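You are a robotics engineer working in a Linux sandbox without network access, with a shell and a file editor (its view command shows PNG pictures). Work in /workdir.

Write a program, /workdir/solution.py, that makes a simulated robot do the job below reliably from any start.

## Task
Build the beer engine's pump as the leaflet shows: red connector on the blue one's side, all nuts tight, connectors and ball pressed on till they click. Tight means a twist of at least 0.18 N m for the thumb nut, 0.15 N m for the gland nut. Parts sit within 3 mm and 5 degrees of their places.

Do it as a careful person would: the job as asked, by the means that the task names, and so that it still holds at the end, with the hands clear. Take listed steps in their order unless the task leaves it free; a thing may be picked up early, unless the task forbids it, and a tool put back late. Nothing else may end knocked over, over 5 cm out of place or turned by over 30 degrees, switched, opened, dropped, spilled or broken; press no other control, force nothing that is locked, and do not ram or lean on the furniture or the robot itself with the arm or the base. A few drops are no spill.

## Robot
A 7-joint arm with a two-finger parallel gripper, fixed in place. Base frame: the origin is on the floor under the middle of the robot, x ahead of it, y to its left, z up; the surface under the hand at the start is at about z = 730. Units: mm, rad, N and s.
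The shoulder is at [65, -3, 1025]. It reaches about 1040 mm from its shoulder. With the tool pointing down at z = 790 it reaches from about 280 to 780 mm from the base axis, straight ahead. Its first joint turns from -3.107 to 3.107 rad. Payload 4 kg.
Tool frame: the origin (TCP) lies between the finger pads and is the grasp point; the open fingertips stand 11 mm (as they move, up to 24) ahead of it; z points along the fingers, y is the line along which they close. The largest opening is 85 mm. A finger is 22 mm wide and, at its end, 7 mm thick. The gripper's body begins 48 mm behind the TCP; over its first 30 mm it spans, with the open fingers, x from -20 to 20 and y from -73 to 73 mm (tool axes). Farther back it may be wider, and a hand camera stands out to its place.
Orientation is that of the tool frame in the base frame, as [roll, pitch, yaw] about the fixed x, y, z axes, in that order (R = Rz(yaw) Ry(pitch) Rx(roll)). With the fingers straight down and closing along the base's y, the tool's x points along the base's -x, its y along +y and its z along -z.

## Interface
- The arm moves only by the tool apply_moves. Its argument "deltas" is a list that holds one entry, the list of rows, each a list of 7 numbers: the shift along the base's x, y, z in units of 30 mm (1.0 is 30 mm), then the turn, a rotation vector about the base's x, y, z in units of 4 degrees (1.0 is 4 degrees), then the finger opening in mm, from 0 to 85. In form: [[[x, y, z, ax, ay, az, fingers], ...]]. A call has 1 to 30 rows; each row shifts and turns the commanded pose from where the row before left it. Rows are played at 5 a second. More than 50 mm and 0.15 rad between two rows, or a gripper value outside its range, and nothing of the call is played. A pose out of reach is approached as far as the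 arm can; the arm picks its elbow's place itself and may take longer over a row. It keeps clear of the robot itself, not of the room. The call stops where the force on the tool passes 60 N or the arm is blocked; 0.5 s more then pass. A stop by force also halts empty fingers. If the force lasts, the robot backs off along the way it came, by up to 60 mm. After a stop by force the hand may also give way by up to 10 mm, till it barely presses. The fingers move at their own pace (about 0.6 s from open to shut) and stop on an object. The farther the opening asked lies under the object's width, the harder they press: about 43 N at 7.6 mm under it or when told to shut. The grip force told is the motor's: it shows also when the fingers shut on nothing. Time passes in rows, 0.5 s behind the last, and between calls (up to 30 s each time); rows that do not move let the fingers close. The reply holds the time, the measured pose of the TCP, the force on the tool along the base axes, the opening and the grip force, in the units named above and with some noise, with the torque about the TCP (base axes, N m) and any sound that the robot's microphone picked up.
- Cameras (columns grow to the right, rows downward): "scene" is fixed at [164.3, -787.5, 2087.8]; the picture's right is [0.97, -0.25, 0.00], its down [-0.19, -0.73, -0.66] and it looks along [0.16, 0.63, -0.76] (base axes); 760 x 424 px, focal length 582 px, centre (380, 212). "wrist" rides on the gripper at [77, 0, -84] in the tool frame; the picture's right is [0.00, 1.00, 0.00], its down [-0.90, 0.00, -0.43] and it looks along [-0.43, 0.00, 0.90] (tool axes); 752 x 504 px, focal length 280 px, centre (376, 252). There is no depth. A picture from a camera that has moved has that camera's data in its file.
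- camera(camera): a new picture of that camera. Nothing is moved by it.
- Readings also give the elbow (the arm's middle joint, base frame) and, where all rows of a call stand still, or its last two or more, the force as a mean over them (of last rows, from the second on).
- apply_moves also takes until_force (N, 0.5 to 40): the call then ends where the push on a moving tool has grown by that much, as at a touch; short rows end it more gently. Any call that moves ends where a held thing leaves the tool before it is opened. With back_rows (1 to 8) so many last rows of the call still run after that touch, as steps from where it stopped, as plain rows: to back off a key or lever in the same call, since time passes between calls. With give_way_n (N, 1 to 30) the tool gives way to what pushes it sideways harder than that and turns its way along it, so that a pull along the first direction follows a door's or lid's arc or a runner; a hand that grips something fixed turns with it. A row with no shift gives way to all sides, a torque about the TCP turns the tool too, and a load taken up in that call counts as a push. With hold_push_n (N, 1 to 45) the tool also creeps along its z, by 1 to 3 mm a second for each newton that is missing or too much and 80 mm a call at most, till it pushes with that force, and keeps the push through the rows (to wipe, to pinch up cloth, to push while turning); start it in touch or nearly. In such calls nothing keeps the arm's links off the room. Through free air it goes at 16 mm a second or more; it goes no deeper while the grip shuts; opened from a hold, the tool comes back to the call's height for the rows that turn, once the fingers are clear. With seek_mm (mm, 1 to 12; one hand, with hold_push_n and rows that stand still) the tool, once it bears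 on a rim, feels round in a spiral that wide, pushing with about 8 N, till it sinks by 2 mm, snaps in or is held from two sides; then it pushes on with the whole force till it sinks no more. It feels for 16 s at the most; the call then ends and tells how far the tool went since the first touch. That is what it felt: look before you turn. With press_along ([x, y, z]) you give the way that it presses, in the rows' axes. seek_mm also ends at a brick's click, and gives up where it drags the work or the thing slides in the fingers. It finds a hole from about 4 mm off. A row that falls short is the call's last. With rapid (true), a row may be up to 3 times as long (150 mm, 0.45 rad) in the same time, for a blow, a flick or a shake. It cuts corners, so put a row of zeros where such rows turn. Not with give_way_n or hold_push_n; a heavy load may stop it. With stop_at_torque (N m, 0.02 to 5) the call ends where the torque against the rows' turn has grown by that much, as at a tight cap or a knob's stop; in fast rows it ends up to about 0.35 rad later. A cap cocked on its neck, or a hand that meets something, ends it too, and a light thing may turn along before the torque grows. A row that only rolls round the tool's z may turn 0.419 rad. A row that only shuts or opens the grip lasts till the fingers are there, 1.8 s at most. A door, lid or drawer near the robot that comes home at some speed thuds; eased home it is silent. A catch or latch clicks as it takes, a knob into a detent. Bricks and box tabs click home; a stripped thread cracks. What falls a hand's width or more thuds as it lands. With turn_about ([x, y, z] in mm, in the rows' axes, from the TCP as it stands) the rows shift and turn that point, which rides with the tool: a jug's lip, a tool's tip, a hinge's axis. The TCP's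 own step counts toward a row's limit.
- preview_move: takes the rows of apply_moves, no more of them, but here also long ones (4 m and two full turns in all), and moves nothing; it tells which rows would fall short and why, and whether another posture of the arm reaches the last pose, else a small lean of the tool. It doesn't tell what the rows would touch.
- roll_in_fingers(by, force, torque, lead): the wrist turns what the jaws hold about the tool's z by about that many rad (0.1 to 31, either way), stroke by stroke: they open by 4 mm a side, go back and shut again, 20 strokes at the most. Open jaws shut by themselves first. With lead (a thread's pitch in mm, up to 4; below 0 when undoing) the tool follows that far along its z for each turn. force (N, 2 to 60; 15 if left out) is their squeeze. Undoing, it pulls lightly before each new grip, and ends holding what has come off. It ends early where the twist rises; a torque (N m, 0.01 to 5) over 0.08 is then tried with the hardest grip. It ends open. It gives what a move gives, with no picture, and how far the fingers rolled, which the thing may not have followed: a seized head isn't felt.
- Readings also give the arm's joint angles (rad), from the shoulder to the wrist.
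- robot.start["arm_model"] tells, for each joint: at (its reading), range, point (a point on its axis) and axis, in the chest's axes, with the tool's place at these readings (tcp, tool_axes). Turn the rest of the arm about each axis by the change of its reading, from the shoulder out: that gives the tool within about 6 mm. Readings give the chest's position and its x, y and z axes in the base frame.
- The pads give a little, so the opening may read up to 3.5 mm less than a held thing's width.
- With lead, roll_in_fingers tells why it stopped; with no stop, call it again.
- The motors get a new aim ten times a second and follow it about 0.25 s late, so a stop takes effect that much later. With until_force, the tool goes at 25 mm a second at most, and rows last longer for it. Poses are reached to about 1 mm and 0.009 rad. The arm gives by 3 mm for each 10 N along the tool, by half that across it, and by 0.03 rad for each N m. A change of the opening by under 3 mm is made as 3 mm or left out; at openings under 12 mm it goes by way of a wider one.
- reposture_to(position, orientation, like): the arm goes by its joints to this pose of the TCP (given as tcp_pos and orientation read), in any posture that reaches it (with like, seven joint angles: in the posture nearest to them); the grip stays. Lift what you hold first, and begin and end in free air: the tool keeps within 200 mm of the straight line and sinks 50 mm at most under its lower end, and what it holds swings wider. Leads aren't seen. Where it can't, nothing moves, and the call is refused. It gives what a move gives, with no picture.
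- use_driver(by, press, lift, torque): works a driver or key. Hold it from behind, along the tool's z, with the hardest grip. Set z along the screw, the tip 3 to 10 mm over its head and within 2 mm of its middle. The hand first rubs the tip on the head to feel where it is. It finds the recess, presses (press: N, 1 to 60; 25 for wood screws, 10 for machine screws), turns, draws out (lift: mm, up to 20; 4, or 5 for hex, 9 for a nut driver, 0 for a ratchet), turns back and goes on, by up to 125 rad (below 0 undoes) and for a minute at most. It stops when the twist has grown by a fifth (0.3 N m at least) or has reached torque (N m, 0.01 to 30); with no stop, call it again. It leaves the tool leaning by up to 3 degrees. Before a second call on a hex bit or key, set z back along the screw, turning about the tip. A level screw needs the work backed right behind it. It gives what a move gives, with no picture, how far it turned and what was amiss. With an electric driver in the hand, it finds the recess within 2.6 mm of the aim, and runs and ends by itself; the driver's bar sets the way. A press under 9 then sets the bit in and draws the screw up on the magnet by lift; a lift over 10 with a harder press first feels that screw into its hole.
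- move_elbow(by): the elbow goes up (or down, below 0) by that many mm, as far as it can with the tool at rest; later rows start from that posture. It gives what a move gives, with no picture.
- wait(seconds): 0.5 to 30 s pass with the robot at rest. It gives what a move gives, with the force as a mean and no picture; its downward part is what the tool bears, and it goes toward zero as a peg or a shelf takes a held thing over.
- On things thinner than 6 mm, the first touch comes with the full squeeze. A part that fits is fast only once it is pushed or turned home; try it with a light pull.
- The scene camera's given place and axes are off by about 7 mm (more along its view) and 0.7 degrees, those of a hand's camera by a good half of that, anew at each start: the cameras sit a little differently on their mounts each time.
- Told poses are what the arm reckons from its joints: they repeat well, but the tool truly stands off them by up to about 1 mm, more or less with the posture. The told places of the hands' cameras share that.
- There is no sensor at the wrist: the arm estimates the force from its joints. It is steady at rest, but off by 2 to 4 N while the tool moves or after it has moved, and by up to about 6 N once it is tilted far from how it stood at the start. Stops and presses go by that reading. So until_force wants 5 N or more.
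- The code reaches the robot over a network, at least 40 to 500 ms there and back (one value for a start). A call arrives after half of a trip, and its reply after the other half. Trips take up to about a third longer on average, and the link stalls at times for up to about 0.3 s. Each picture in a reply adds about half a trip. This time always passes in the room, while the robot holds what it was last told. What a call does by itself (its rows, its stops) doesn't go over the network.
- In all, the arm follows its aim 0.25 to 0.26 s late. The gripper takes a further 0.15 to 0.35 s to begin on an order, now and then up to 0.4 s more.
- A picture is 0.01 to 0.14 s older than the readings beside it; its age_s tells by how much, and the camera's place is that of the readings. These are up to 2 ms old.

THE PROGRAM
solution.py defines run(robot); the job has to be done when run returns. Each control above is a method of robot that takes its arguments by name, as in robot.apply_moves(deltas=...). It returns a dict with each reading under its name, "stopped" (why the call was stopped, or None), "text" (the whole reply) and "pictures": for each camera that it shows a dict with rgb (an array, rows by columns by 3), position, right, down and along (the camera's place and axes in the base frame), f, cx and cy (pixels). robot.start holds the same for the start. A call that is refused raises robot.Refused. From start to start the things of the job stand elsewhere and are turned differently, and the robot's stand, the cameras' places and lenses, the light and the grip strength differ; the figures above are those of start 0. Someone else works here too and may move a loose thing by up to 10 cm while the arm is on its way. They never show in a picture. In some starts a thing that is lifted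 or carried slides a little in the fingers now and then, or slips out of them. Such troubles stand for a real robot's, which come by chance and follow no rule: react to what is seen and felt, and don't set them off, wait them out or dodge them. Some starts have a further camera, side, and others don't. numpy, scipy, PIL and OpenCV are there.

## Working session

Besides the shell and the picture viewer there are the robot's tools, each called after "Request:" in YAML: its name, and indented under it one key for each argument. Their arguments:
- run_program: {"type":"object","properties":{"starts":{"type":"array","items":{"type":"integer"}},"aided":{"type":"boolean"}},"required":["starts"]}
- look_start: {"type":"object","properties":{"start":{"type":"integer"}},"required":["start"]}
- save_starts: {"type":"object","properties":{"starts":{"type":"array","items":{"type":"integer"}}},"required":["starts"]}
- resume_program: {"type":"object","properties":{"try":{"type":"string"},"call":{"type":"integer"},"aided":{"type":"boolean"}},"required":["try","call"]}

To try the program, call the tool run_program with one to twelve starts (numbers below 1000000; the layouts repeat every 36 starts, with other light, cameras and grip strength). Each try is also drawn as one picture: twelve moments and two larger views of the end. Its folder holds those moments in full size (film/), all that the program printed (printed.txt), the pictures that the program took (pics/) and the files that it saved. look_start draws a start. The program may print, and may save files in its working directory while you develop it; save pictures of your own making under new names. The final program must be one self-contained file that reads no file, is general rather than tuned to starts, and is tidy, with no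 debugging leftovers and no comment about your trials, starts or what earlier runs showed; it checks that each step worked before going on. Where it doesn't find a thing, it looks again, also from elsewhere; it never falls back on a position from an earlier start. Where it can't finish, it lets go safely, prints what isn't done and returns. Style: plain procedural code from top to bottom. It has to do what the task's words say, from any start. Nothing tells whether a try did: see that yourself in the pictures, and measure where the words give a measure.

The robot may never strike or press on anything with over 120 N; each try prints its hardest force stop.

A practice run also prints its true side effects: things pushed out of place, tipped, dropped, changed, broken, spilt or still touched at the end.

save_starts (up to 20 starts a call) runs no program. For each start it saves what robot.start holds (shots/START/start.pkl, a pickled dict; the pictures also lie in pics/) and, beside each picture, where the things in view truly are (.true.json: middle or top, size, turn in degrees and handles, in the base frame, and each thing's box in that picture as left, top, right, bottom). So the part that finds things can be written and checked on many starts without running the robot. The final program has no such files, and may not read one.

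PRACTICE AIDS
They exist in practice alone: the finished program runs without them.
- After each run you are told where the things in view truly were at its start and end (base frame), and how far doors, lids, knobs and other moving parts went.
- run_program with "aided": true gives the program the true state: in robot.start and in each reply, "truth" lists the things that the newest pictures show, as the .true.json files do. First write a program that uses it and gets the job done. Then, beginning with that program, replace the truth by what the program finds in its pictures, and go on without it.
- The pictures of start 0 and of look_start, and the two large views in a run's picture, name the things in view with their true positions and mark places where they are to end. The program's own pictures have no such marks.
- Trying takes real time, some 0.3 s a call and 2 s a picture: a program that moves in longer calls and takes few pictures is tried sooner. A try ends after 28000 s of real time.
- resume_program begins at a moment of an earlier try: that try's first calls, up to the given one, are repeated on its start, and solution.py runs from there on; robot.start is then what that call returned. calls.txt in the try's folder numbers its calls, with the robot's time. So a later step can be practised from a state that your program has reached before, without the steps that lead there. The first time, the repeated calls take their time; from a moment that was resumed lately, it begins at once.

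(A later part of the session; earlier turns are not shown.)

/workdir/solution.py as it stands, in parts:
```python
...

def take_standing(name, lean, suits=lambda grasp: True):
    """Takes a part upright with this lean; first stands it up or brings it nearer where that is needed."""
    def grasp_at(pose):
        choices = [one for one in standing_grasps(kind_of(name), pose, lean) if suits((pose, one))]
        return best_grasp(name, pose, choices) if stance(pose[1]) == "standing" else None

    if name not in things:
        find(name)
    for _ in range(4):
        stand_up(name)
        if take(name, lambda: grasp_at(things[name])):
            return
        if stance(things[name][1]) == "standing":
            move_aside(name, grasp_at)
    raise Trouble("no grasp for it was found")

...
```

Request:
run_program:
  starts: [1023,1031,1032,1033,1034,1035,1036,1037,1038,1039,1040,1041]

```text
start 1023: the program ran to its end; ended at 1909 s after 678 calls; force stops 0; side effects: none; picture: runs/032_start1023/film.png
truly, at the start (base frame, mm): pump base middle [508.0, 51.0, 808.0], turned 97.0 degrees; foot valve middle [370.0, 248.0, 743.0], turned 11.0 degrees; bottom seal middle [375.0, 390.0, 734.0], turned -70.0 degrees; pump barrel middle [597.0, 354.0, 777.0], turned 40.0 degrees; piston middle [516.0, 381.0, 810.0], turned -62.0 degrees; flap valve middle [459.0, 286.0, 736.0], turned -172.0 degrees; top seal middle [797.0, 314.0, 734.0], turned 65.0 degrees; top block middle [625.0, -230.0, 747.0], turned -178.0 degrees; gland seal middle [457.0, -246.0, 734.0], turned 65.0 degrees; thumb nut middle [411.0, 220.0, 737.0], turned -77.0 degrees; thumb nut middle [568.0, -433.0, 737.0], turned 179.0 degrees; thumb nut middle [409.0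, -93.0, 737.0], turned -38.0 degrees; thumb nut middle [677.0, -400.0, 737.0], turned -15.0 degrees; gland nut middle [510.0, -518.0, 741.0], turned -82.0 degrees; rod ball middle [390.0, -463.0, 739.0], turned -164.0 degrees; inlet connector middle [461.0, -147.0, 739.0], turned 132.0 degrees
truly, at the end (base frame, mm): pump base middle [508.0, 51.0, 808.0], turned 98.0 degrees; bottom seal middle [491.0, 48.0, 760.0], turned -113.0 degrees; pump barrel middle [491.0, 49.0, 811.0], turned 18.0 degrees; piston middle [490.0, 49.0, 851.0], turned -96.0 degrees; top block middle [490.0, 49.0, 871.0], turned 97.0 degrees; thumb nut middle [445.0, 83.0, 882.0], turned -132.0 degrees; thumb nut middle [456.0, 4.0, 882.0], turned -171.0 degrees; thumb nut middle [535.0, 14.0, 882.0], turned -86.0 degrees; thumb nut middle [525.0, 93.0, 882.0], turned 21.0 degrees; gland nut middle [490.0, 49.0, 891.0], turned -45.0 degrees; rod ball middle [490.0, 49.0, 934.0], turned -65.0 degrees; inlet connector middle [566.0, 59.0, 776.0], turned -42.0 degrees; outlet connector middle [529.0, 54.0, 894.0], turned -126.0 degrees
16 fitted; flap valve@174 heard: thud

start 1031: the program ran to its end; ended at 1938 s after 631 calls; force stops 0; side effects: none; picture: runs/032_start1031/film.png
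truly, at the start (base frame, mm): pump base middle [514.0, 380.0, 808.0], turned 40.0 degrees; bottom seal middle [289.0, 672.0, 734.0], turned 153.0 degrees; pump barrel middle [243.0, 450.0, 777.0], turned -142.0 degrees; piston middle [198.0, 624.0, 810.0], turned -127.0 degrees; flap valve middle [434.0, 567.0, 736.0], turned -125.0 degrees; top seal middle [346.0, 538.0, 734.0], turned -154.0 degrees; top block middle [386.0, 258.0, 747.0], turned -145.0 degrees; gland seal middle [488.0, 230.0, 734.0], turned -157.0 degrees; thumb nut middle [508.0, 155.0, 737.0], turned 69.0 degrees; thumb nut middle [677.0, 5.0, 737.0], turned -71.0 degrees; thumb nut middle [652.0, 300.0, 737.0], turned -142.0 degrees; thumb nut middle [706.0, -64.0, 737.0], turned 52.0 degrees; gland nut middle [607.0, 142.0, 741.0], turned -58.0 degrees; rod ball middle [547.0, 104.0, 739.0], turned 36.0 degrees; inlet connector middle [755.0, 222.0, 739.0], turned 125.0 degrees; outlet connector middle [602.0, 29.0, 739.0], turned 57.0 degrees
truly, at the end (base frame, mm): pump base middle [513.0, 380.0, 808.0], turned 40.0 degrees; bottom seal middle [502.0, 392.0, 760.0], turned 123.0 degrees; pump barrel middle [503.0, 394.0, 811.0], turned -171.0 degrees; piston middle [503.0, 394.0, 851.0], turned -168.0 degrees; top block middle [503.0, 393.0, 871.0], turned 40.0 degrees; thumb nut middle [508.0, 450.0, 882.0], turned 83.0 degrees; thumb nut middle [497.0, 337.0, 882.0], turned -57.0 degrees; thumb nut middle [446.0, 398.0, 882.0], turned -148.0 degrees; thumb nut middle [559.0, 388.0, 882.0], turned 81.0 degrees; gland nut middle [503.0, 393.0, 891.0], turned 36.0 degrees; rod ball middle [503.0, 394.0, 934.0], turned 129.0 degrees; inlet connector middle [551.0, 335.0, 776.0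], turned -78.0 degrees; outlet connector middle [528.0, 363.0, 894.0], turned 41.0 degrees; leaflet middle [620.0, 639.0, 863.0], turned -55.0 degrees
16 fitted; flap valve@174 heard: thud

start 1032: the program ran to its end; ended at 1821 s after 629 calls; force stops 0; side effects: none; picture: runs/032_start1032/film.png
truly, at the start (base frame, mm): pump base middle [578.0, -122.0, 808.0], turned -92.0 degrees; foot valve middle [533.0, 304.0, 743.0], turned 109.0 degrees; bottom seal middle [320.0, 375.0, 734.0], turned -119.0 degrees; pump barrel middle [491.0, 130.0, 777.0], turned -128.0 degrees; piston middle [468.0, 307.0, 810.0], turned -135.0 degrees; flap valve middle [436.0, 25.0, 736.0], turned -123.0 degrees; top seal middle [397.0, 145.0, 734.0], turned -72.0 degrees; top block middle [601.0, -299.0, 747.0], turned 84.0 degrees; gland seal middle [346.0, -305.0, 734.0], turned 117.0 degrees; thumb nut middle [447.0, -40.0, 737.0], turned 139.0 degrees; thumb nut middle [492.0, -427.0, 737.0], turned 75.0 degrees; thumb nut middle [444.0, -239.0, 737.0], turned -56.0 degrees; thumb nut middle [540.0, -440.0, 737.0], turned -113.0 degrees; gland nut middle [516.0, 52.0, 741.0], turned -66.0 degrees; rod ball middle [368.0, -110.0, 739.0], turned -55.0 degrees; inlet connector middle [644.0, -420.0, 739.0], turned 105.0 degrees
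truly, at the end (base frame, mm): pump base middle [578.0, -122.0, 808.0], turned -92.0 degrees; bottom seal middle [596.0, -122.0, 760.0], turned 179.0 degrees; pump barrel middle [596.0, -123.0, 811.0], turned -149.0 degrees; piston middle [597.0, -123.0, 851.0], turned 175.0 degrees; top block middle [596.0, -123.0, 871.0], turned -92.0 degrees; thumb nut middle [554.0, -161.0, 882.0], turned 139.0 degrees; thumb nut middle [557.0, -81.0, 882.0], turned 56.0 degrees; thumb nut middle [634.0, -164.0, 882.0], turned -65.0 degrees; thumb nut middle [637.0, -84.0, 882.0], turned -103.0 degrees; gland nut middle [596.0, -123.0, 891.0], turned -100.0 degrees; rod ball middle [597.0, -123.0, 934.0], turned -119.0 degrees; inlet connector middle [521.0, -120.0, 776.0], turned 140.0 degrees; outlet connector middle [557.0, -121.0, 894.0], turned 24.0 degrees; leaflet middle [778.0, -134.0, 863.0], turned -91.0 degrees
16 fitted; flap valve@163 heard: thud

start 1033: the program ran to its end; ended at 1969 s after 835 calls; force stops 0; side effects: none; picture: runs/032_start1033/film.png
truly, at the start (base frame, mm): pump base middle [524.0, 540.0, 808.0], turned -140.0 degrees; foot valve middle [386.0, 640.0, 743.0], turned 2.0 degrees; bottom seal middle [208.0, 642.0, 734.0], turned 41.0 degrees; pump barrel middle [194.0, 542.0, 777.0], turned 136.0 degrees; piston middle [283.0, 422.0, 810.0], turned -173.0 degrees; flap valve middle [284.0, 619.0, 736.0], turned 120.0 degrees; top seal middle [415.0, 394.0, 734.0], turned 109.0 degrees; top block middle [796.0, 210.0, 747.0], turned -142.0 degrees; gland seal middle [645.0, 417.0, 734.0], turned -54.0 degrees; thumb nut middle [437.0, 686.0, 737.0], turned 59.0 degrees; thumb nut middle [330.0, 546.0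, 737.0], turned -133.0 degrees; thumb nut middle [681.0, 372.0, 737.0], turned 74.0 degrees; thumb nut middle [435.0, 254.0, 737.0], turned 162.0 degrees; gland nut middle [539.0, 187.0, 741.0], turned -138.0 degrees; rod ball middle [639.0, 100.0, 739.0], turned 103.0 degrees; inlet connector middle [550.0, 343.0, 739.0], turned 160.0 degrees
truly, at the end (base frame, mm): pump base middle [462.0, 495.0, 808.0], turned -146.0 degrees; bottom seal middle [472.0, 480.0, 760.0], turned -5.0 degrees; pump barrel middle [472.0, 480.0, 811.0], turned 90.0 degrees; piston middle [473.0, 481.0, 851.0], turned -179.0 degrees; top block middle [472.0, 481.0, 871.0], turned -146.0 degrees; thumb nut middle [416.0, 492.0, 882.0], turned 15.0 degrees; thumb nut middle [482.0, 536.0, 882.0], turned 160.0 degrees; thumb nut middle [527.0, 470.0, 882.0], turned 45.0 degrees; thumb nut middle [461.0, 425.0, 882.0], turned 143.0 degrees; gland nut middle [472.0, 481.0, 891.0], turned -72.0 degrees; rod ball middle [473.0, 481.0, 934.0], turned 73.0 degrees; inlet connector middle [429.0, 544.0, 776.0], turned -16.0 degrees; outlet connector middle [451.0, 513.0, 894.0], turned -19.0 degrees; leaflet middle [645.0, 747.0, 863.0], turned -40.0 degrees
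16 fitted; flap valve@254 heard: thud; thumb nut 1@347 stopped in row 6: the held thing left the tool; the commande; 348 thumb nut 1: it slipped out of the fingers; ball@773 stopped in row 6: the held thing left the tool; the commande; 774 ball: it slipped out of the fingers

start 1034: the program ran to its end; ended at 1837 s after 657 calls; force stops 0; side effects: none; picture: runs/032_start1034/film.png
truly, at the start (base frame, mm): pump base middle [344.0, 535.0, 808.0], turned -44.0 degrees; foot valve middle [278.0, 228.0, 743.0], turned 80.0 degrees; bottom seal middle [415.0, 372.0, 734.0], turned 160.0 degrees; pump barrel middle [125.0, 521.0, 777.0], turned -11.0 degrees; piston middle [319.0, 335.0, 810.0], turned 23.0 degrees; flap valve middle [0.0, 570.0, 736.0], turned -173.0 degrees; top seal middle [202.0, 441.0, 734.0], turned 126.0 degrees; top block middle [558.0, 300.0, 747.0], turned 15.0 degrees; gland seal middle [387.0, 105.0, 734.0], turned 30.0 degrees; thumb nut middle [519.0, 139.0, 737.0], turned 111.0 degrees; thumb nut middle [198.0, 299.0, 737.0], turned 163.0 degrees; thumb nut middle [416.0, 236.0, 737.0], turned 83.0 degrees; thumb nut middle [641.0, 160.0, 737.0], turned -137.0 degrees; gland nut middle [717.0, 246.0, 741.0], turned 7.0 degrees; rod ball middle [464.0, 181.0, 739.0], turned -108.0 degrees; inlet connector middle [584.0, 424.0, 739.0], turned -127.0 degrees
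truly, at the end (base frame, mm): pump base middle [344.0, 536.0, 808.0], turned -44.0 degrees; bottom seal middle [356.0, 547.0, 760.0], turned 153.0 degrees; pump barrel middle [357.0, 549.0, 811.0], turned -45.0 degrees; piston middle [357.0, 548.0, 851.0], turned 39.0 degrees; top block middle [357.0, 548.0, 871.0], turned -43.0 degrees; thumb nut middle [413.0, 549.0, 882.0], turned 111.0 degrees; thumb nut middle [300.0, 547.0, 882.0], turned 78.0 degrees; thumb nut middle [357.0, 492.0, 882.0], turned 99.0 degrees; thumb nut middle [355.0, 605.0, 882.0], turned -119.0 degrees; gland nut middle [357.0, 548.0, 891.0], turned 26.0 degrees; rod ball middle [357.0, 548.0, 934.0], turned -43.0 degrees; inlet connector middle [304.0, 494.0, 776.0], turned -47.0 degrees; outlet connector middle [330.0, 520.0, 894.0], turned -29.0 degrees; leaflet middle [672.0, 583.0, 863.0], turned -48.0 degrees
16 fitted; flap valve@171 heard: thud

start 1035: the program ran to its end; ended at 1945 s after 686 calls; force stops 0; side effects: none; picture: runs/032_start1035/film.png
truly, at the start (base frame, mm): pump base middle [355.0, 356.0, 808.0], turned -45.0 degrees; foot valve middle [471.0, 211.0, 743.0], turned 78.0 degrees; bottom seal middle [123.0, 449.0, 734.0], turned -127.0 degrees; pump barrel middle [455.0, 600.0, 777.0], turned -176.0 degrees; piston middle [256.0, 513.0, 810.0], turned 41.0 degrees; flap valve middle [387.0, 541.0, 736.0], turned 143.0 degrees; top seal middle [136.0, 638.0, 734.0], turned -126.0 degrees; top block middle [580.0, 287.0, 747.0], turned 30.0 degrees; gland seal middle [407.0, 204.0, 734.0], turned -19.0 degrees; thumb nut middle [657.0, 3.0, 737.0], turned -85.0 degrees; thumb nut middle [732.0, 87.0, 737.0], turned 86.0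 degrees; thumb nut middle [292.0, 202.0, 737.0], turned -39.0 degrees; thumb nut middle [486.0, 46.0, 737.0], turned 123.0 degrees; gland nut middle [590.0, 41.0, 741.0], turned 66.0 degrees; rod ball middle [643.0, 104.0, 739.0], turned 165.0 degrees; inlet connector middle [527.0, 121.0, 739.0], turned -52.0 degrees
truly, at the end (base frame, mm): pump base middle [355.0, 356.0, 808.0], turned -45.0 degrees; top block middle [367.0, 369.0, 871.0], turned -45.0 degrees; thumb nut middle [368.0, 425.0, 882.0], turned -64.0 degrees; thumb nut middle [368.0, 312.0, 882.0], turned 119.0 degrees; thumb nut middle [311.0, 368.0, 882.0], turned -96.0 degrees; thumb nut middle [424.0, 369.0, 882.0], turned 124.0 degrees; gland nut middle [367.0, 369.0, 891.0], turned 96.0 degrees; rod ball middle [368.0, 369.0, 934.0], turned 146.0 degrees; inlet connector middle [314.0, 315.0, 776.0], turned -173.0 degrees; outlet connector middle [340.0, 341.0, 894.0], turned 53.0 degrees
16 fitted;

start 1036: the program ran to its end; ended at 1751 s after 668 calls; force stops 0; side effects: none; picture: runs/032_start1036/film.png
truly, at the start (base frame, mm): pump base middle [382.0, 268.0, 808.0], turned -12.0 degrees; foot valve middle [256.0, 377.0, 743.0], turned -36.0 degrees; bottom seal middle [96.0, 550.0, 734.0], turned 50.0 degrees; pump barrel middle [143.0, 341.0, 777.0], turned -33.0 degrees; piston middle [423.0, 459.0, 810.0], turned 54.0 degrees; flap valve middle [318.0, 579.0, 736.0], turned -24.0 degrees; top seal middle [350.0, 707.0, 734.0], turned 171.0 degrees; top block middle [626.0, 156.0, 747.0], turned -153.0 degrees; gland seal middle [462.0, 407.0, 734.0], turned -25.0 degrees; thumb nut middle [482.0, 38.0, 737.0], turned -29.0 degrees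; thumb nut middle [728.0, 107.0, 737.0], turned 20.0 degrees; thumb nut middle [572.0, -39.0, 737.0], turned -125.0 degrees; thumb nut middle [655.0, 41.0, 737.0], turned -112.0 degrees; gland nut middle [560.0, 393.0, 741.0], turned -14.0 degrees; rod ball middle [557.0, 60.0, 739.0], turned -172.0 degrees; inlet connector middle [445.0, 112.0, 739.0], turned 68.0 degrees
truly, at the end (base frame, mm): pump base middle [382.0, 268.0, 808.0], turned -12.0 degrees; bottom seal middle [386.0, 285.0, 760.0], turned 40.0 degrees; pump barrel middle [385.0, 286.0, 811.0], turned -34.0 degrees; piston middle [385.0, 286.0, 851.0], turned 42.0 degrees; flap valve middle [386.0, 286.0, 799.0], turned -58.0 degrees; top block middle [385.0, 286.0, 871.0], turned -12.0 degrees; thumb nut middle [433.0, 316.0, 882.0], turned -30.0 degrees; thumb nut middle [416.0, 237.0, 882.0], turned -32.0 degrees; thumb nut middle [355.0, 332.0, 882.0], turned -79.0 degrees; thumb nut middle [338.0, 254.0, 882.0], turned -99.0 degrees; gland nut middle [385.0, 286.0, 891.0], turned 22.0 degrees; rod ball middle [385.0, 286.0, 934.0], turned 127.0 degrees; inlet connector middle [370.0, 210.0, 776.0], turned -14.0 degrees; outlet connector middle [378.0, 247.0, 895.0], turned -149.0 degrees
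16 fitted; flap valve@156 heard: thud

start 1037: the program ran to its end; ended at 1795 s after 655 calls; force stops 0; side effects: none; picture: runs/032_start1037/film.png
truly, at the start (base frame, mm): pump base middle [432.0, 413.0, 808.0], turned 126.0 degrees; foot valve middle [154.0, 379.0, 743.0], turned -173.0 degrees; bottom seal middle [99.0, 466.0, 734.0], turned -90.0 degrees; pump barrel middle [297.0, 317.0, 777.0], turned -56.0 degrees; piston middle [130.0, 700.0, 810.0], turned 28.0 degrees; flap valve middle [376.0, 668.0, 736.0], turned 69.0 degrees; top seal middle [217.0, 530.0, 734.0], turned -29.0 degrees; top block middle [609.0, 241.0, 747.0], turned -126.0 degrees; gland seal middle [272.0, 254.0, 734.0], turned 142.0 degrees; thumb nut middle [447.0, 98.0, 737.0], turned -32.0 degrees; thumb nut middle [315.0, 235.0, 737.0], turned 27.0 degrees; thumb nut middle [738.0, 53.0, 737.0], turned 79.0 degrees; thumb nut middle [686.0, 298.0, 737.0], turned 59.0 degrees; gland nut middle [679.0, 158.0, 741.0], turned 27.0 degrees; rod ball middle [518.0, 173.0, 739.0], turned -153.0 degrees; inlet connector middle [541.0, 116.0, 739.0], turned -154.0 degrees
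truly, at the end (base frame, mm): pump base middle [432.0, 413.0, 808.0], turned 126.0 degrees; bottom seal middle [417.0, 403.0, 760.0], turned -143.0 degrees; pump barrel middle [417.0, 403.0, 811.0], turned -67.0 degrees; piston middle [418.0, 403.0, 851.0], turned -6.0 degrees; top block middle [417.0, 403.0, 871.0], turned 126.0 degrees; thumb nut middle [426.0, 459.0, 882.0], turned -5.0 degrees; thumb nut middle [362.0, 412.0, 882.0], turned 26.0 degrees; thumb nut middle [473.0, 394.0, 882.0], turned 45.0 degrees; thumb nut middle [408.0, 347.0, 882.0], turned 77.0 degrees; gland nut middle [417.0, 403.0, 891.0], turned 50.0 degrees; rod ball middle [418.0, 403.0, 934.0], turned 120.0 degrees; inlet connector middle [479.0, 447.0, 776.0], turned 125.0 degrees; outlet connector middle [449.0, 426.0, 895.0], turned 124.0 degrees; leaflet middle [671.0, 520.0, 863.0], turned -45.0 degrees
16 fitted; flap valve@219 heard: thud; 465 gland nut: it has slid in the fingers

start 1038: the program ran to its end; ended at 2076 s after 844 calls; force stops 1, the hardest at 60 N; side effects: none; picture: runs/032_start1038/film.png
truly, at the start (base frame, mm): pump base middle [399.0, 438.0, 808.0], turned 104.0 degrees; foot valve middle [374.0, 754.0, 743.0], turned 45.0 degrees; bottom seal middle [147.0, 764.0, 734.0], turned 152.0 degrees; pump barrel middle [226.0, 705.0, 777.0], turned 21.0 degrees; piston middle [18.0, 654.0, 810.0], turned -14.0 degrees; flap valve middle [411.0, 857.0, 736.0], turned 95.0 degrees; top seal middle [194.0, 472.0, 734.0], turned -177.0 degrees; top block middle [679.0, 228.0, 747.0], turned 115.0 degrees; gland seal middle [336.0, 306.0, 734.0], turned 112.0 degrees; thumb nut middle [360.0, 630.0, 737.0], turned -136.0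 degrees; thumb nut middle [710.0, 28.0, 737.0], turned 176.0 degrees; thumb nut middle [528.0, 370.0, 737.0], turned -10.0 degrees; thumb nut middle [491.0, 178.0, 737.0], turned 49.0 degrees; gland nut middle [643.0, 418.0, 741.0], turned 41.0 degrees; rod ball middle [597.0, 132.0, 739.0], turned 74.0 degrees; inlet connector middle [551.0, 163.0, 739.0], turned -62.0 degrees
truly, at the end (base frame, mm): pump base middle [399.0, 438.0, 808.0], turned 104.0 degrees; bottom seal middle [382.0, 435.0, 760.0], turned 74.0 degrees; pump barrel middle [383.0, 434.0, 811.0], turned -46.0 degrees; top block middle [383.0, 434.0, 871.0], turned 104.0 degrees; thumb nut middle [411.0, 482.0, 882.0], turned -169.0 degrees; thumb nut middle [353.0, 385.0, 882.0], turned -158.0 degrees; thumb nut middle [431.0, 405.0, 882.0], turned 19.0 degrees; thumb nut middle [334.0, 463.0, 882.0], turned 27.0 degrees; gland nut middle [383.0, 434.0, 891.0], turned 8.0 degrees; rod ball middle [383.0, 434.0, 934.0], turned -17.0 degrees; inlet connector middle [457.0, 453.0, 776.0], turned -127.0 degrees; outlet connector middle [420.0, 444.0, 894.0], turned -129.0 degrees
16 fitted; flap valve@266 stopped in row 1: the held thing left the tool; the commande; thumb nut 2@394 stopped in row 5: the held thing left the tool; the commande; 395 thumb nut 2: it slipped out of the fingers; 639 blue connector: the arm did not get to a pose

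start 1039: the program ran to its end; ended at 2980 s after 1079 calls; force stops 0; side effects: none; picture: runs/032_start1039/film.png
truly, at the start (base frame, mm): pump base middle [488.0, 429.0, 808.0], turned 126.0 degrees; foot valve middle [168.0, 477.0, 743.0], turned 136.0 degrees; bottom seal middle [83.0, 614.0, 734.0], turned -145.0 degrees; pump barrel middle [284.0, 433.0, 777.0], turned 164.0 degrees; piston middle [150.0, 714.0, 810.0], turned -75.0 degrees; flap valve middle [419.0, 647.0, 736.0], turned -71.0 degrees; top seal middle [336.0, 580.0, 734.0], turned 75.0 degrees; top block middle [713.0, 322.0, 747.0], turned -96.0 degrees; gland seal middle [326.0, 361.0, 734.0], turned 40.0 degrees; thumb nut middle [635.0, 46.0, 737.0], turned -149.0 degrees; thumb nut middle [407.0, 312.0, 737.0], turned 55.0 degrees; thumb nut middle [530.0, 195.0, 737.0], turned -158.0 degrees; thumb nut middle [787.0, 84.0, 737.0], turned -36.0 degrees; gland nut middle [813.0, 203.0, 741.0], turned 10.0 degrees; rod ball middle [397.0, 236.0, 739.0], turned 5.0 degrees; inlet connector middle [502.0, 245.0, 739.0], turned -126.0 degrees
truly, at the end (base frame, mm): pump base middle [481.0, 428.0, 808.0], turned 123.0 degrees; top block middle [466.0, 418.0, 871.0], turned 122.0 degrees; thumb nut middle [411.0, 431.0, 882.0], turned -116.0 degrees; thumb nut middle [478.0, 474.0, 882.0], turned -63.0 degrees; thumb nut middle [521.0, 406.0, 882.0], turned -163.0 degrees; thumb nut middle [454.0, 363.0, 882.0], turned 131.0 degrees; gland nut middle [466.0, 418.0, 891.0], turned -158.0 degrees; rod ball middle [467.0, 419.0, 934.0], turned -67.0 degrees; inlet connector middle [531.0, 460.0, 777.0], turned 105.0 degrees; outlet connector middle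 [499.0, 439.0, 894.0], turned -109.0 degrees; leaflet middle [721.0, 634.0, 863.0], turned -49.0 degrees
16 fitted; piston@196 stopped in row 9: the held thing left the tool; the commande; 197 piston: it slipped out of the fingers; flap valve@275 heard: thud; 341 top block: the hand has no room at the pump; thumb nut 1@394 stopped in row 12: the held thing left the tool; the command; 395 thumb nut 1: it slipped out of the fingers; thumb nut 4@529 stopped in row 4: the held thing left the tool; the commande; 530 thumb nut 4: it slipped out of the fingers; thumb nut 4@640 stopped in row 5: the held thing left t

start 1040: the program ran to its end; ended at 486 s after 344 calls; force stops 0; side effects: none; picture: runs/032_start1040/film.png
truly, at the start (base frame, mm): pump base middle [451.0, 212.0, 808.0], turned 146.0 degrees; foot valve middle [618.0, 394.0, 743.0], turned -96.0 degrees; bottom seal middle [256.0, 329.0, 734.0], turned 123.0 degrees; pump barrel middle [291.0, 591.0, 777.0], turned -159.0 degrees; piston middle [575.0, 348.0, 810.0], turned -131.0 degrees; flap valve middle [415.0, 381.0, 736.0], turned 128.0 degrees; top seal middle [420.0, 549.0, 734.0], turned 88.0 degrees; top block middle [781.0, 185.0, 747.0], turned -8.0 degrees; gland seal middle [474.0, 414.0, 734.0], turned 59.0 degrees; thumb nut middle [757.0, 62.0, 737.0], turned 145.0 degrees; thumb nut middle [655.0, 267.0, 737.0], turned -167.0 degrees; thumb nut middle [514.0, -20.0, 737.0], turned -67.0 degrees; thumb nut middle [560.0, 152.0, 737.0], turned -49.0 degrees; gland nut middle [362.0, 317.0, 741.0], turned 81.0 degrees; rod ball middle [638.0, 135.0, 739.0], turned -52.0 degrees; inlet connector middle [789.0, -30.0, 739.0], turned -117.0 degrees
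truly, at the end (base frame, mm): pump base middle [451.0, 212.0, 808.0], turned 146.0 degrees; bottom seal middle [440.0, 197.0, 760.0], turned 117.0 degrees; pump barrel middle [442.0, 198.0, 811.0], turned -173.0 degrees; piston middle [442.0, 198.0, 851.0], turned -136.0 degrees; flap valve middle [442.0, 199.0, 799.0], turned 96.0 degrees; top seal middle [442.0, 199.0, 857.0], turned 53.0 degrees; top block middle [781.0, 185.0, 747.0], turned -8.0 degrees; gland seal middle [474.0, 414.0, 734.0], turned 59.0 degrees; thumb nut middle [757.0, 62.0, 737.0], turned 145.0 degrees; thumb nut middle [655.0, 267.0, 737.0], turned -167.0 degrees; thumb nut middle [514.0, -20.0, 737.0], turned -67.0 degrees; thumb nut middle [560.0, 152.0, 737.0], turned -49.0 degrees; gland nut middle [362.0, 317.0, 741.0], turned 81.0 degrees; rod ball middle [638.0, 135.0, 739.0], turned -52.0 degrees; inlet connector middle [789.0, -30.0, 739.0], turned -117.0 degrees; outlet connector middle [582.0, -46.0, 739.0], turned -157.0 degrees
6 fitted; flap valve@177 heard: thud; 232 top block: it could not be gripped; 254 top block: it could not be gripped; 276 top block: it could not be gripped; 298 top block: it could not be gripped; 320 top block: it could not be gripped; 342 top block: it could not be gripped

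start 1041: the program ran to its end; ended at 2000 s after 752 calls; force stops 0; side effects: none; picture: runs/032_start1041/film.png
truly, at the start (base frame, mm): pump base middle [494.0, 66.0, 808.0], turned 93.0 degrees; foot valve middle [503.0, -76.0, 743.0], turned -48.0 degrees; bottom seal middle [461.0, 421.0, 734.0], turned -103.0 degrees; pump barrel middle [385.0, 285.0, 777.0], turned 42.0 degrees; piston middle [639.0, 194.0, 810.0], turned 37.0 degrees; flap valve middle [556.0, 318.0, 736.0], turned -109.0 degrees; top seal middle [666.0, 287.0, 734.0], turned 148.0 degrees; top block middle [614.0, -154.0, 747.0], turned 93.0 degrees; gland seal middle [501.0, -450.0, 734.0], turned 53.0 degrees; thumb nut middle [288.0, -102.0, 737.0], turned -41.0 degrees; thumb nut middle [469.0, -218.0, 737.0], turned 127.0 degrees; thumb nut middle [324.0, -219.0, 737.0], turned 178.0 degrees; thumb nut middle [521.0, -328.0, 737.0], turned 108.0 degrees; gland nut middle [626.0, -460.0, 741.0], turned 137.0 degrees; rod ball middle [593.0, -269.0, 739.0], turned 66.0 degrees; inlet connector middle [406.0, -136.0, 739.0], turned -68.0 degrees
truly, at the end (base frame, mm): pump base middle [495.0, 65.0, 808.0], turned 93.0 degrees; bottom seal middle [476.0, 64.0, 760.0], turned -142.0 degrees; pump barrel middle [478.0, 64.0, 811.0], turned 5.0 degrees; piston middle [478.0, 64.0, 851.0], turned 19.0 degrees; flap valve middle [478.0, 64.0, 799.0], turned -128.0 degrees; top block middle [478.0, 64.0, 871.0], turned 93.0 degrees; thumb nut middle [439.0, 22.0, 882.0], turned 87.0 degrees; thumb nut middle [435.0, 102.0, 882.0], turned 147.0 degrees; thumb nut middle [519.0, 26.0, 882.0], turned 119.0 degrees; thumb nut middle [515.0, 106.0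, 882.0], turned 146.0 degrees; gland nut middle [478.0, 64.0, 891.0], turned 156.0 degrees; rod ball middle [478.0, 64.0, 934.0], turned -95.0 degrees; inlet connector middle [553.0, 68.0, 776.0], turned -33.0 degrees; outlet connector middle [517.0, 66.0, 895.0], turned -138.0 degrees
16 fitted; thumb nut 4@358 stopped in row 7: the held thing left the tool; the commande; 359 thumb nut 4: it slipped out of the fingers
```

```bash
cd /workdir; cat src/[a-f]_*.py > solution.py; awk '/^== top block/{f=1} f{print; n++} n>48{exit}' runs/032_start1040/out.txt | sed 's/take_standing/ts/; s/array//' | cut -c1-210
```

```text
== top block 211
  212 345s ts/move_aside/take_anyhow/take/look_from/travel   ('tcp', ([760.2, 171.6, 900.5])) F [-0.7  0.9 -0.9] w 44.0 0.1 q [-0.13  0.04  1.24  0.33] [0.17 1.01] 
  213 pic 59 ts/move_aside/take_anyhow/take/look_from/look
    > confirm top block True [781.04 185.63 730.  ] [0. 0. 1.] 0.9
  214 347s ts/move_aside/take_anyhow/take/travel   ('tcp', ([780.3, 185.4, 806.3])) F [ 1.  -0.4  1.4] w 44.0 0.1 q [-0.12  0.05  1.11  0.32] [0.19 1.16] 
  215 348s ts/move_aside/take_anyhow/take/travel   ('tcp', ([780.3, 185.2, 803.1])) F [0.5 1.  1. ] w 44.0 0.2 q [-0.12  0.05  1.1   0.32] [0.18 1.16] 
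  216 pic 60 ts/move_aside/take_anyhow/take/look
    > confirm top block False [780.81 185.51 730.  ] [0. 0. 1.] 0.9
  217 350s ts/move_aside/take_anyhow/take/look_from/travel   ('tcp', ([764.8, 164.7, 901.5])) F [ 2.  -0.5 -1.2] w 44.0 0.1 q [-0.22  0.07  1.32  0.69] [0.11 1.06] 
  218 pic 61 ts/move_aside/take_anyhow/take/look_from/look
    > confirm top block False [780.94 185.31 730.  ] [0. 0. 1.] 0.89
  219 352s ts/move_aside/take_anyhow/take/look_from/travel   ('tcp', ([759. , 171.3, 901.9])) F [ 1.3 -1.  -1.8] w 44.0 0.2 q [-0.13  0.04  1.22  0.32] [0.17 1.  ] 
  220 pic 62 ts/move_aside/take_anyhow/take/look_from/look
    > confirm top block True [780.91 185.42 730.  ] [0. 0. 1.] 0.91
  221 354s ts/move_aside/take_anyhow/take/travel   ('tcp', ([779.4, 185.3, 805.6])) F [ 0.7 -0.7 -0.1] w 44.0 0.0 q [-0.12  0.05  1.1   0.32] [0.19 1.16] 
  222 355s ts/move_aside/take_anyhow/take/travel   ('tcp', ([780.6, 185.2, 803. ])) F [-1.1 -1.4 -0.4] w 44.0 0.1 q [-0.12  0.05  1.1   0.32] [0.19 1.16] 
  223 pic 63 ts/move_aside/take_anyhow/take/look
    > confirm top block False [780.83 185.39 730.  ] [0. 0. 1.] 0.89
  224 358s ts/move_aside/take_anyhow/take/look_from/travel   ('tcp', ([765.2, 164.9, 901.9])) F [ 3.   0.8 -3.2] w 44.0 0.1 q [-0.22  0.07  1.33  0.69] [0.11 1.06] 
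  225 pic 64 ts/move_aside/take_anyhow/take/look_from/look
    > confirm top block False [781.03 185.24 730.  ] [0. 0. 1.] 0.88
  226 360s ts/move_aside/take_anyhow/take/look_from/travel   ('tcp', ([759.8, 171.3, 901.6])) F [ 0.1 -2.3 -1.4] w 44.0 0.0 q [-0.13  0.05  1.23  0.32] [0.17 1.  ] 
  227 pic 65 ts/move_aside/take_anyhow/take/look_from/look
    > confirm top block True [780.97 185.46 730.  ] [0. 0. 1.] 0.92
  228 362s ts/move_aside/take_anyhow/take/travel   ('tcp', ([780.4, 185.3, 807.1])) F [ 0.5 -0.4 -0.9] w 44.0 0.0 q [-0.12  0.05  1.11  0.31] [0.19 1.16] 
  229 363s ts/move_aside/take_anyhow/take/travel   ('tcp', ([780. , 185. , 802.7])) F [ 1.   0.3 -0.4] w 44.0 0.1 q [-0.12  0.05  1.1   0.31] [0.19 1.16] 
  230 pic 66 ts/move_aside/take_anyhow/take/look
    > confirm top block False [780.94 185.67 730.  ] [0. 0. 1.] 0.91
  231 366s ts/move_aside/take_anyhow/take/look_from/travel   ('tcp', ([764.5, 166. , 900.3])) F [1.2 0.7 0.8] w 44.0 0.1 q [-0.22  0.07  1.33  0.69] [0.11 1.06] 
  232 pic 67 ts/move_aside/take_anyhow/take/look_from/look
    > confirm top block False [780.81 185.35 730.  ] [0. 0. 1.] 0.87
top block: it could not be gripped
  233 367s free_hand/rise   ('tcp', ([764.8, 165.6, 931. ])) F [ 1.7 -0.2 -0.7] w 44.0 0.0 q [-0.22  0.07  1.41  0.68] [0.12 1.05] 
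== top block 233
  234 369s ts/move_aside/take_anyhow/take/look_from/travel   ('tcp', ([759.3, 171.7, 902. ])) F [-0.1 -0.3 -0.4] w 44.0 0.0 q [-0.13  0.05  1.23  0.32] [0.17 1.  ] 
  235 pic 68 ts/move_aside/take_anyhow/take/look_from/look
    > confirm top block True [780.83 185.59 730.  ] [0. 0. 1.] 0.93
  236 371s ts/move_aside/take_anyhow/take/travel   ('tcp', ([780.1, 185.7, 805.9])) F [ 0.6 -1.1  0.1] w 44.0 0.0 q [-0.13  0.06  1.11  0.32] [0.19 1.16] 
  237 372s ts/move_aside/take_anyhow/take/travel   ('tcp', ([780.2, 185.4, 803.1])) F [ 1.4 -0.5  0.2] w 44.0 0.0 q [-0.13  0.06  1.1   0.32] [0.19 1.16] 
  238 pic 69 ts/move_aside/take_anyhow/take/look
    > confirm top block False [780.81 185.45 730.  ] [0. 0. 1.] 0.88
  239 374s ts/move_aside/take_anyhow/take/look_from/travel   ('tcp', ([764.5, 165.4, 902. ])) F [ 1.8 -0.2 -3.6] w 44.0 0.1 q [-0.23  0.07  1.33  0.68] [0.11 1.06] 
  240 pic 70 ts/move_aside/take_anyhow/take/look_from/look
    > confirm top block False [781.27 185.37 730.  ] [0. 0. 1.] 0.88
  241 376s ts/move_aside/take_anyhow/take/look_from/travel   ('tcp', ([759.1, 171.8, 902.4])) F [-0.6 -1.1 -0.6] w 44.0 0.1 q [-0.13  0.06  1.23  0.32] [0.17 1.  ] 
  242 pic 71 ts/move_aside/take_anyhow/take/look_from/look
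    > confirm top block True [780.81 185.43 730.  ] [0. 0. 1.] 0.91
  243 378s ts/move_aside/take_anyhow/take/travel   ('tcp', ([779.8, 185.1, 806.5])) F [-0.5  0.1 -2.1] w 44.0 0.0 q [-0.13  0.06  1.11  0.31] [0.19 1.16] 
  244 379s ts/move_aside/take_anyhow/take/travel   ('tcp', ([779.6, 185.2, 803. ])) F [ 1.5 -0.1 -1.9] w 44.0 0.1 q [-0.13  0.06  1.1   0.31] [0.19 1.16] 
```

```bash
cd /workdir; grep -n "60 N\|passed\|blocked\|stopped" runs/032_start1038/out.txt | grep -v "changed by as much" | sed 's/take_standing/ts/; s/array//' | cut -c1-330; awk '$1>=618 && $1<=645' runs/032_start1038/out.txt | sed 's/take_standing/ts/; s/array//' | cut -c1-230
```

```text
139:  98 153s ts/move_aside/take_anyhow/take/set_grip   ('tcp', ([147.1, 762.6, 757.9])) F [0.6 0.2 0.4] w 24.8 0.1 q [-0.07  0.05  1.11  0.11] [1.43 1.29] stopped in row 1: the force on the tool passed its limit at 60 N (the readings are from after the stop); the commanded pose is now the measured one
358:  266 381s ts/take/set_grip   ('tcp', ([243.5, 591.1, 758.8])) F [ 0.9 -0.2 -0.5] w 16.1 4.5 q [-0.14  0.14  0.97 -0.14] [1.2  1.02] stopped in row 1: the held thing left the tool; the commanded pose is now the measured one
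509:  377 705s screw_tight roll_in_fingers  ('tcp', ([333.7, 462.7, 909.3])) F [ 0.2 -1.  -1.1] w 39.1 0.1 q [-0.18  0.11  1.12 -0.35] [0.93 0.67] fingers rolled: 6.964 | stopped: the twist at the wrist rose to the torque asked for
532:  394 727s ts/take   ('part', ([ -96.68, -126.74,   27.8 ])) F [ 0.  -0.6 -1.7] w 0.0 26.8 q [-0.08  0.07  0.97 -0.19] [0.63 0.93] stopped in row 5: the held thing left the tool; the commanded pose is now the measured one
585:  436 955s screw_tight roll_in_fingers  ('tcp', ([429.6, 405. , 905.7])) F [-0.2 -1.1 -0.2] w 38.4 0.1 q [ 0.23 -0.16  1.1  -1.66] [0.96 0.67] fingers rolled: 8.762 | stopped: the twist at the wrist rose to the torque asked for
621:  462 1170s screw_tight roll_in_fingers  ('tcp', ([353. , 385.4, 908.6])) F [ 0.2 -0.4 -0.3] w 38.4 0.1 q [ 0.71 -0.44  1.09 -2.45] [1.36 0.62] fingers rolled: 9.128 | stopped: the twist at the wrist rose to the torque asked for
665:  495 1392s screw_tight roll_in_fingers  ('tcp', ([411.4, 482.4, 908.2])) F [ 0.3 -1.6  0.6] w 38.4 0.0 q [-0.1   0.07  1.25 -0.53] [0.89 0.8 ] fingers rolled: 6.51 | stopped: the twist at the wrist rose to the torque asked for
679:  506 1418s tighten_all/tighten_again/screw_tight roll_in_fingers  ('tcp', ([334. , 463.2, 905.1])) F [-0.8 -0.3 -0.1] w 39.1 0.1 q [-0.04  0.03  1.1  -0.86] [1.01 0.66] fingers rolled: 0.192 | stopped: the twist at the wrist rose to the torque asked for
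690:  516 1442s tighten_all/tighten_again/screw_tight roll_in_fingers  ('tcp', ([430.7, 404.3, 904.9])) F [-0.9 -0.4 -0.7] w 38.4 0.2 q [-0.35  0.26  1.15  0.58] [0.64 0.72] fingers rolled: 0.035 | stopped: the twist at the wrist rose to the torque asked for
698:  523 1472s tighten_all/tighten_again/screw_tight roll_in_fingers  ('tcp', ([353.1, 385.3, 904.7])) F [-1.4 -1.1 -0.8] w 39.1 0.0 q [ 0.14 -0.08  1.   -1.33] [1.01 0.55] fingers rolled: 1.012 | stopped: the twist at the wrist rose to the torque asked for
709:  533 1495s tighten_all/tighten_again/screw_tight roll_in_fingers  ('tcp', ([411.1, 482.5, 905.5])) F [-0.5 -0.1 -1.7] w 38.4 0.1 q [-0.17  0.13  1.25 -0.1 ] [0.86 0.81] fingers rolled: 0.0 | stopped: the twist at the wrist rose to the torque asked for
771:  577 1657s screw_tight roll_in_fingers  ('tcp', ([383. , 434.4, 913.8])) F [-1.7 -1.2 -1.3] w 52.0 0.0 q [-0.01  0.    1.13 -0.95] [0.92 0.66] fingers rolled: 3.56 | stopped: the twist at the wrist rose to the torque asked for
785:  588 1684s tighten_all/tighten_again/screw_tight roll_in_fingers  ('tcp', ([383.7, 434.9, 912.3])) F [-1.2 -1.  -0.8] w 50.8 0.1 q [-0.09  0.06  1.13 -0.58] [0.88 0.67] fingers rolled: 0.017 | stopped: the twist at the wrist rose to the torque asked for
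  621 1726s ts/stand_up/set_down/travel   ('part', ([-247.72, -111.38,   14.67])) F [-1.2 -1.2 -0.6] w 18.9 36.6 q [ 1.63 -1.76 -1.75  2.92] [ 3.06 -1.44] out of reach, approached as far as the arm can: row 15 (row 15: joint 1 at 
  622 1727s ts/stand_up/set_down/travel   ('part', ([-249.66, -113.07,   15.84])) F [-1.4 -0.8 -1.2] w 18.9 36.7 q [ 1.59 -1.73 -1.65  2.82] [ 2.96 -1.44] 
  623 1728s ts/stand_up/set_down/travel   ('part', ([-252.56, -114.33,   15.91])) F [-1.3 -0.3 -0.7] w 18.9 36.7 q [ 1.57 -1.7  -1.59  2.76] [ 2.9  -1.45] 
  624 1729s ts/stand_up/set_down/travel   ('part', ([-256.16, -114.1 ,   15.87])) F [-1.2  0.5 -0.5] w 18.9 37.0 q [ 1.55 -1.66 -1.52  2.68] [ 2.83 -1.46] 
  625 1730s ts/stand_up/set_down/travel   ('part', ([-258.46, -114.73,   16.6 ])) F [-1.4 -0.7 -0.2] w 18.9 36.9 q [ 1.53 -1.61 -1.48  2.62] [ 2.78 -1.48] 
  626 1731s ts/stand_up/set_down/travel   ('part', ([-262.34, -115.6 ,   17.18])) F [-0.3  0.2 -1.4] w 18.9 36.5 q [ 1.52 -1.55 -1.43  2.54] [ 2.72 -1.49] 
  627 1732s ts/stand_up/set_down/travel   ('part', ([-265.62, -117.23,   18.3 ])) F [-0.6 -0.2 -1.6] w 18.9 37.0 q [ 1.52 -1.47 -1.37  2.47] [ 2.67 -1.5 ] 
  628 1735s ts/stand_up/set_down/travel/untwist/rise   ('part', ([-265.31, -116.52,  339.78])) F [-1.2 -0.8 -1.7] w 18.9 36.9 q [ 1.15 -1.97 -1.77  2.73] [ 2.74 -1.01] 
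  639 1740s ts/stand_up/set_down/travel   ('part', ([-247.75, -112.16,   14.47])) F [-1.1 -1.3 -0.4] w 18.9 36.9 q [ 1.64 -1.76 -1.74  2.92] [ 3.06 -1.44] out of reach, approached as far as the arm can: row 14 (row 14: joint 1 at 
  640 1741s free_hand/rise   ('part', ([-248.63, -112.29,   43.78])) F [-0.9  0.2 -1.2] w 18.9 37.0 q [ 1.66 -1.83 -1.75  2.93] [ 3.06 -1.37] 
  641 1745s free_hand/set_down/travel   ('part', ([-229.29, -130.52,   28.94])) F [-0.7 -1.8 -1.1] w 18.9 37.0 q [ 1.76 -0.41 -1.51  1.61] [ 2.68 -1.74] 
  642 1748s free_hand/set_down/travel move_elbow  ('part', ([-229.19, -130.98,   29.41])) F [ 0.2 -1.5 -1.4] w 18.9 37.5 q [ 2.57 -0.14 -1.12  0.59] [ 3.06 -1.07] 
  643 1749s free_hand/set_down  until_force=8 ('part', ([-229.61, -131.25,   14.17])) F [-0.7 -0.7  0. ] w 18.9 37.5 q [ 2.53 -0.14 -1.16  0.66] [ 3.03 -1.14] 
  644 1751s free_hand/set_down  until_force=6 ('part', ([-229.15, -131.46,    9.17])) F [-2.3 -0.8  2.6] w 18.9 36.6 q [ 2.41 -0.18 -1.21  0.81] [ 2.95 -1.23] 
  645 1752s free_hand/set_down/let_go/set_grip   ('tcp', ([535.7, 228.4, 752.8])) F [-1.   0.2 -0.2] w 36.8 0.0 q [ 2.41 -0.18 -1.21  0.81] [ 2.95 -1.23] 
```

```bash
cd /workdir; grep -n "^[a-z0-9 ]*: \|^==\|built\|Not done" runs/032_start1039/out.txt | tr '\n' ';' | cut -c1-1800; echo; grep "snap" runs/032_start1039/out.txt | sed 's/take_standing/ts/; s/array//' | cut -c1-230; tail -qn1 runs/032*/out.txt | cut -c1-40; for d in runs/032*; do echo -n "$(grep -c snap $d/out.txt) "; done
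```

```text
125:== foot valve 93;164:== bottom seal 120;207:== barrel 151;249:== piston 181;270:piston: it slipped out of the fingers;289:== piston 213;325:== flap valve 238;381:== top seal 280;424:== top block 311;463:top block: the hand has no room at the pump;470:== top block 347;512:== thumb nut 1 379;533:thumb nut 1: it slipped out of the fingers;552:== thumb nut 1 411;590:== thumb nut 2 439;627:== thumb nut 3 466;692:== thumb nut 4 516;711:thumb nut 4: it slipped out of the fingers;730:== thumb nut 4 546;841:thumb nut 4: it slipped out of the fingers;861:== thumb nut 4 658;1007:== gland seal 782;1040:== gland nut 805;1107:== blue connector 857;1175:== red connector 911;1294:== ball 1005;1388:The pump is built.;

  909 2685s press_home/press  hold_push_n=20 ('tcp', ([532.8, 459. , 819.3])) F [-4.  -3.4 19.8] w 0.0 20.0 q [ 0.17 -0.15  1.21 -0.12] [0.83 1.04] heard: snap
  997 2838s press  hold_push_n=18 ('part', ([ -0.25, -39.42, 144.  ])) F [-2.7 -4.  14.7] w 18.4 30.1 q [ 0.48 -0.37  1.35  0.  ] [0.98 0.87] heard: snap
  1068 2960s press  hold_push_n=25 ('part', ([  2.15,  -2.19, 186.2 ])) F [-2.3 -1.  23.5] w 20.2 29.9 q [-0.57  0.4   1.37 -0.3 ] [0.54 0.79] heard: snap
The pump is built.
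The pump is built.
The pump is built.
The pump is built.
The pump is built.
The pump is built.
The pump is built.
The pump is built.
The pump is built.
The pump is built.
Not done: top block, thumb nut 1, thumb 
The pump is built.
3 3 3 3 3 3 3 3 3 3 0 3 
```

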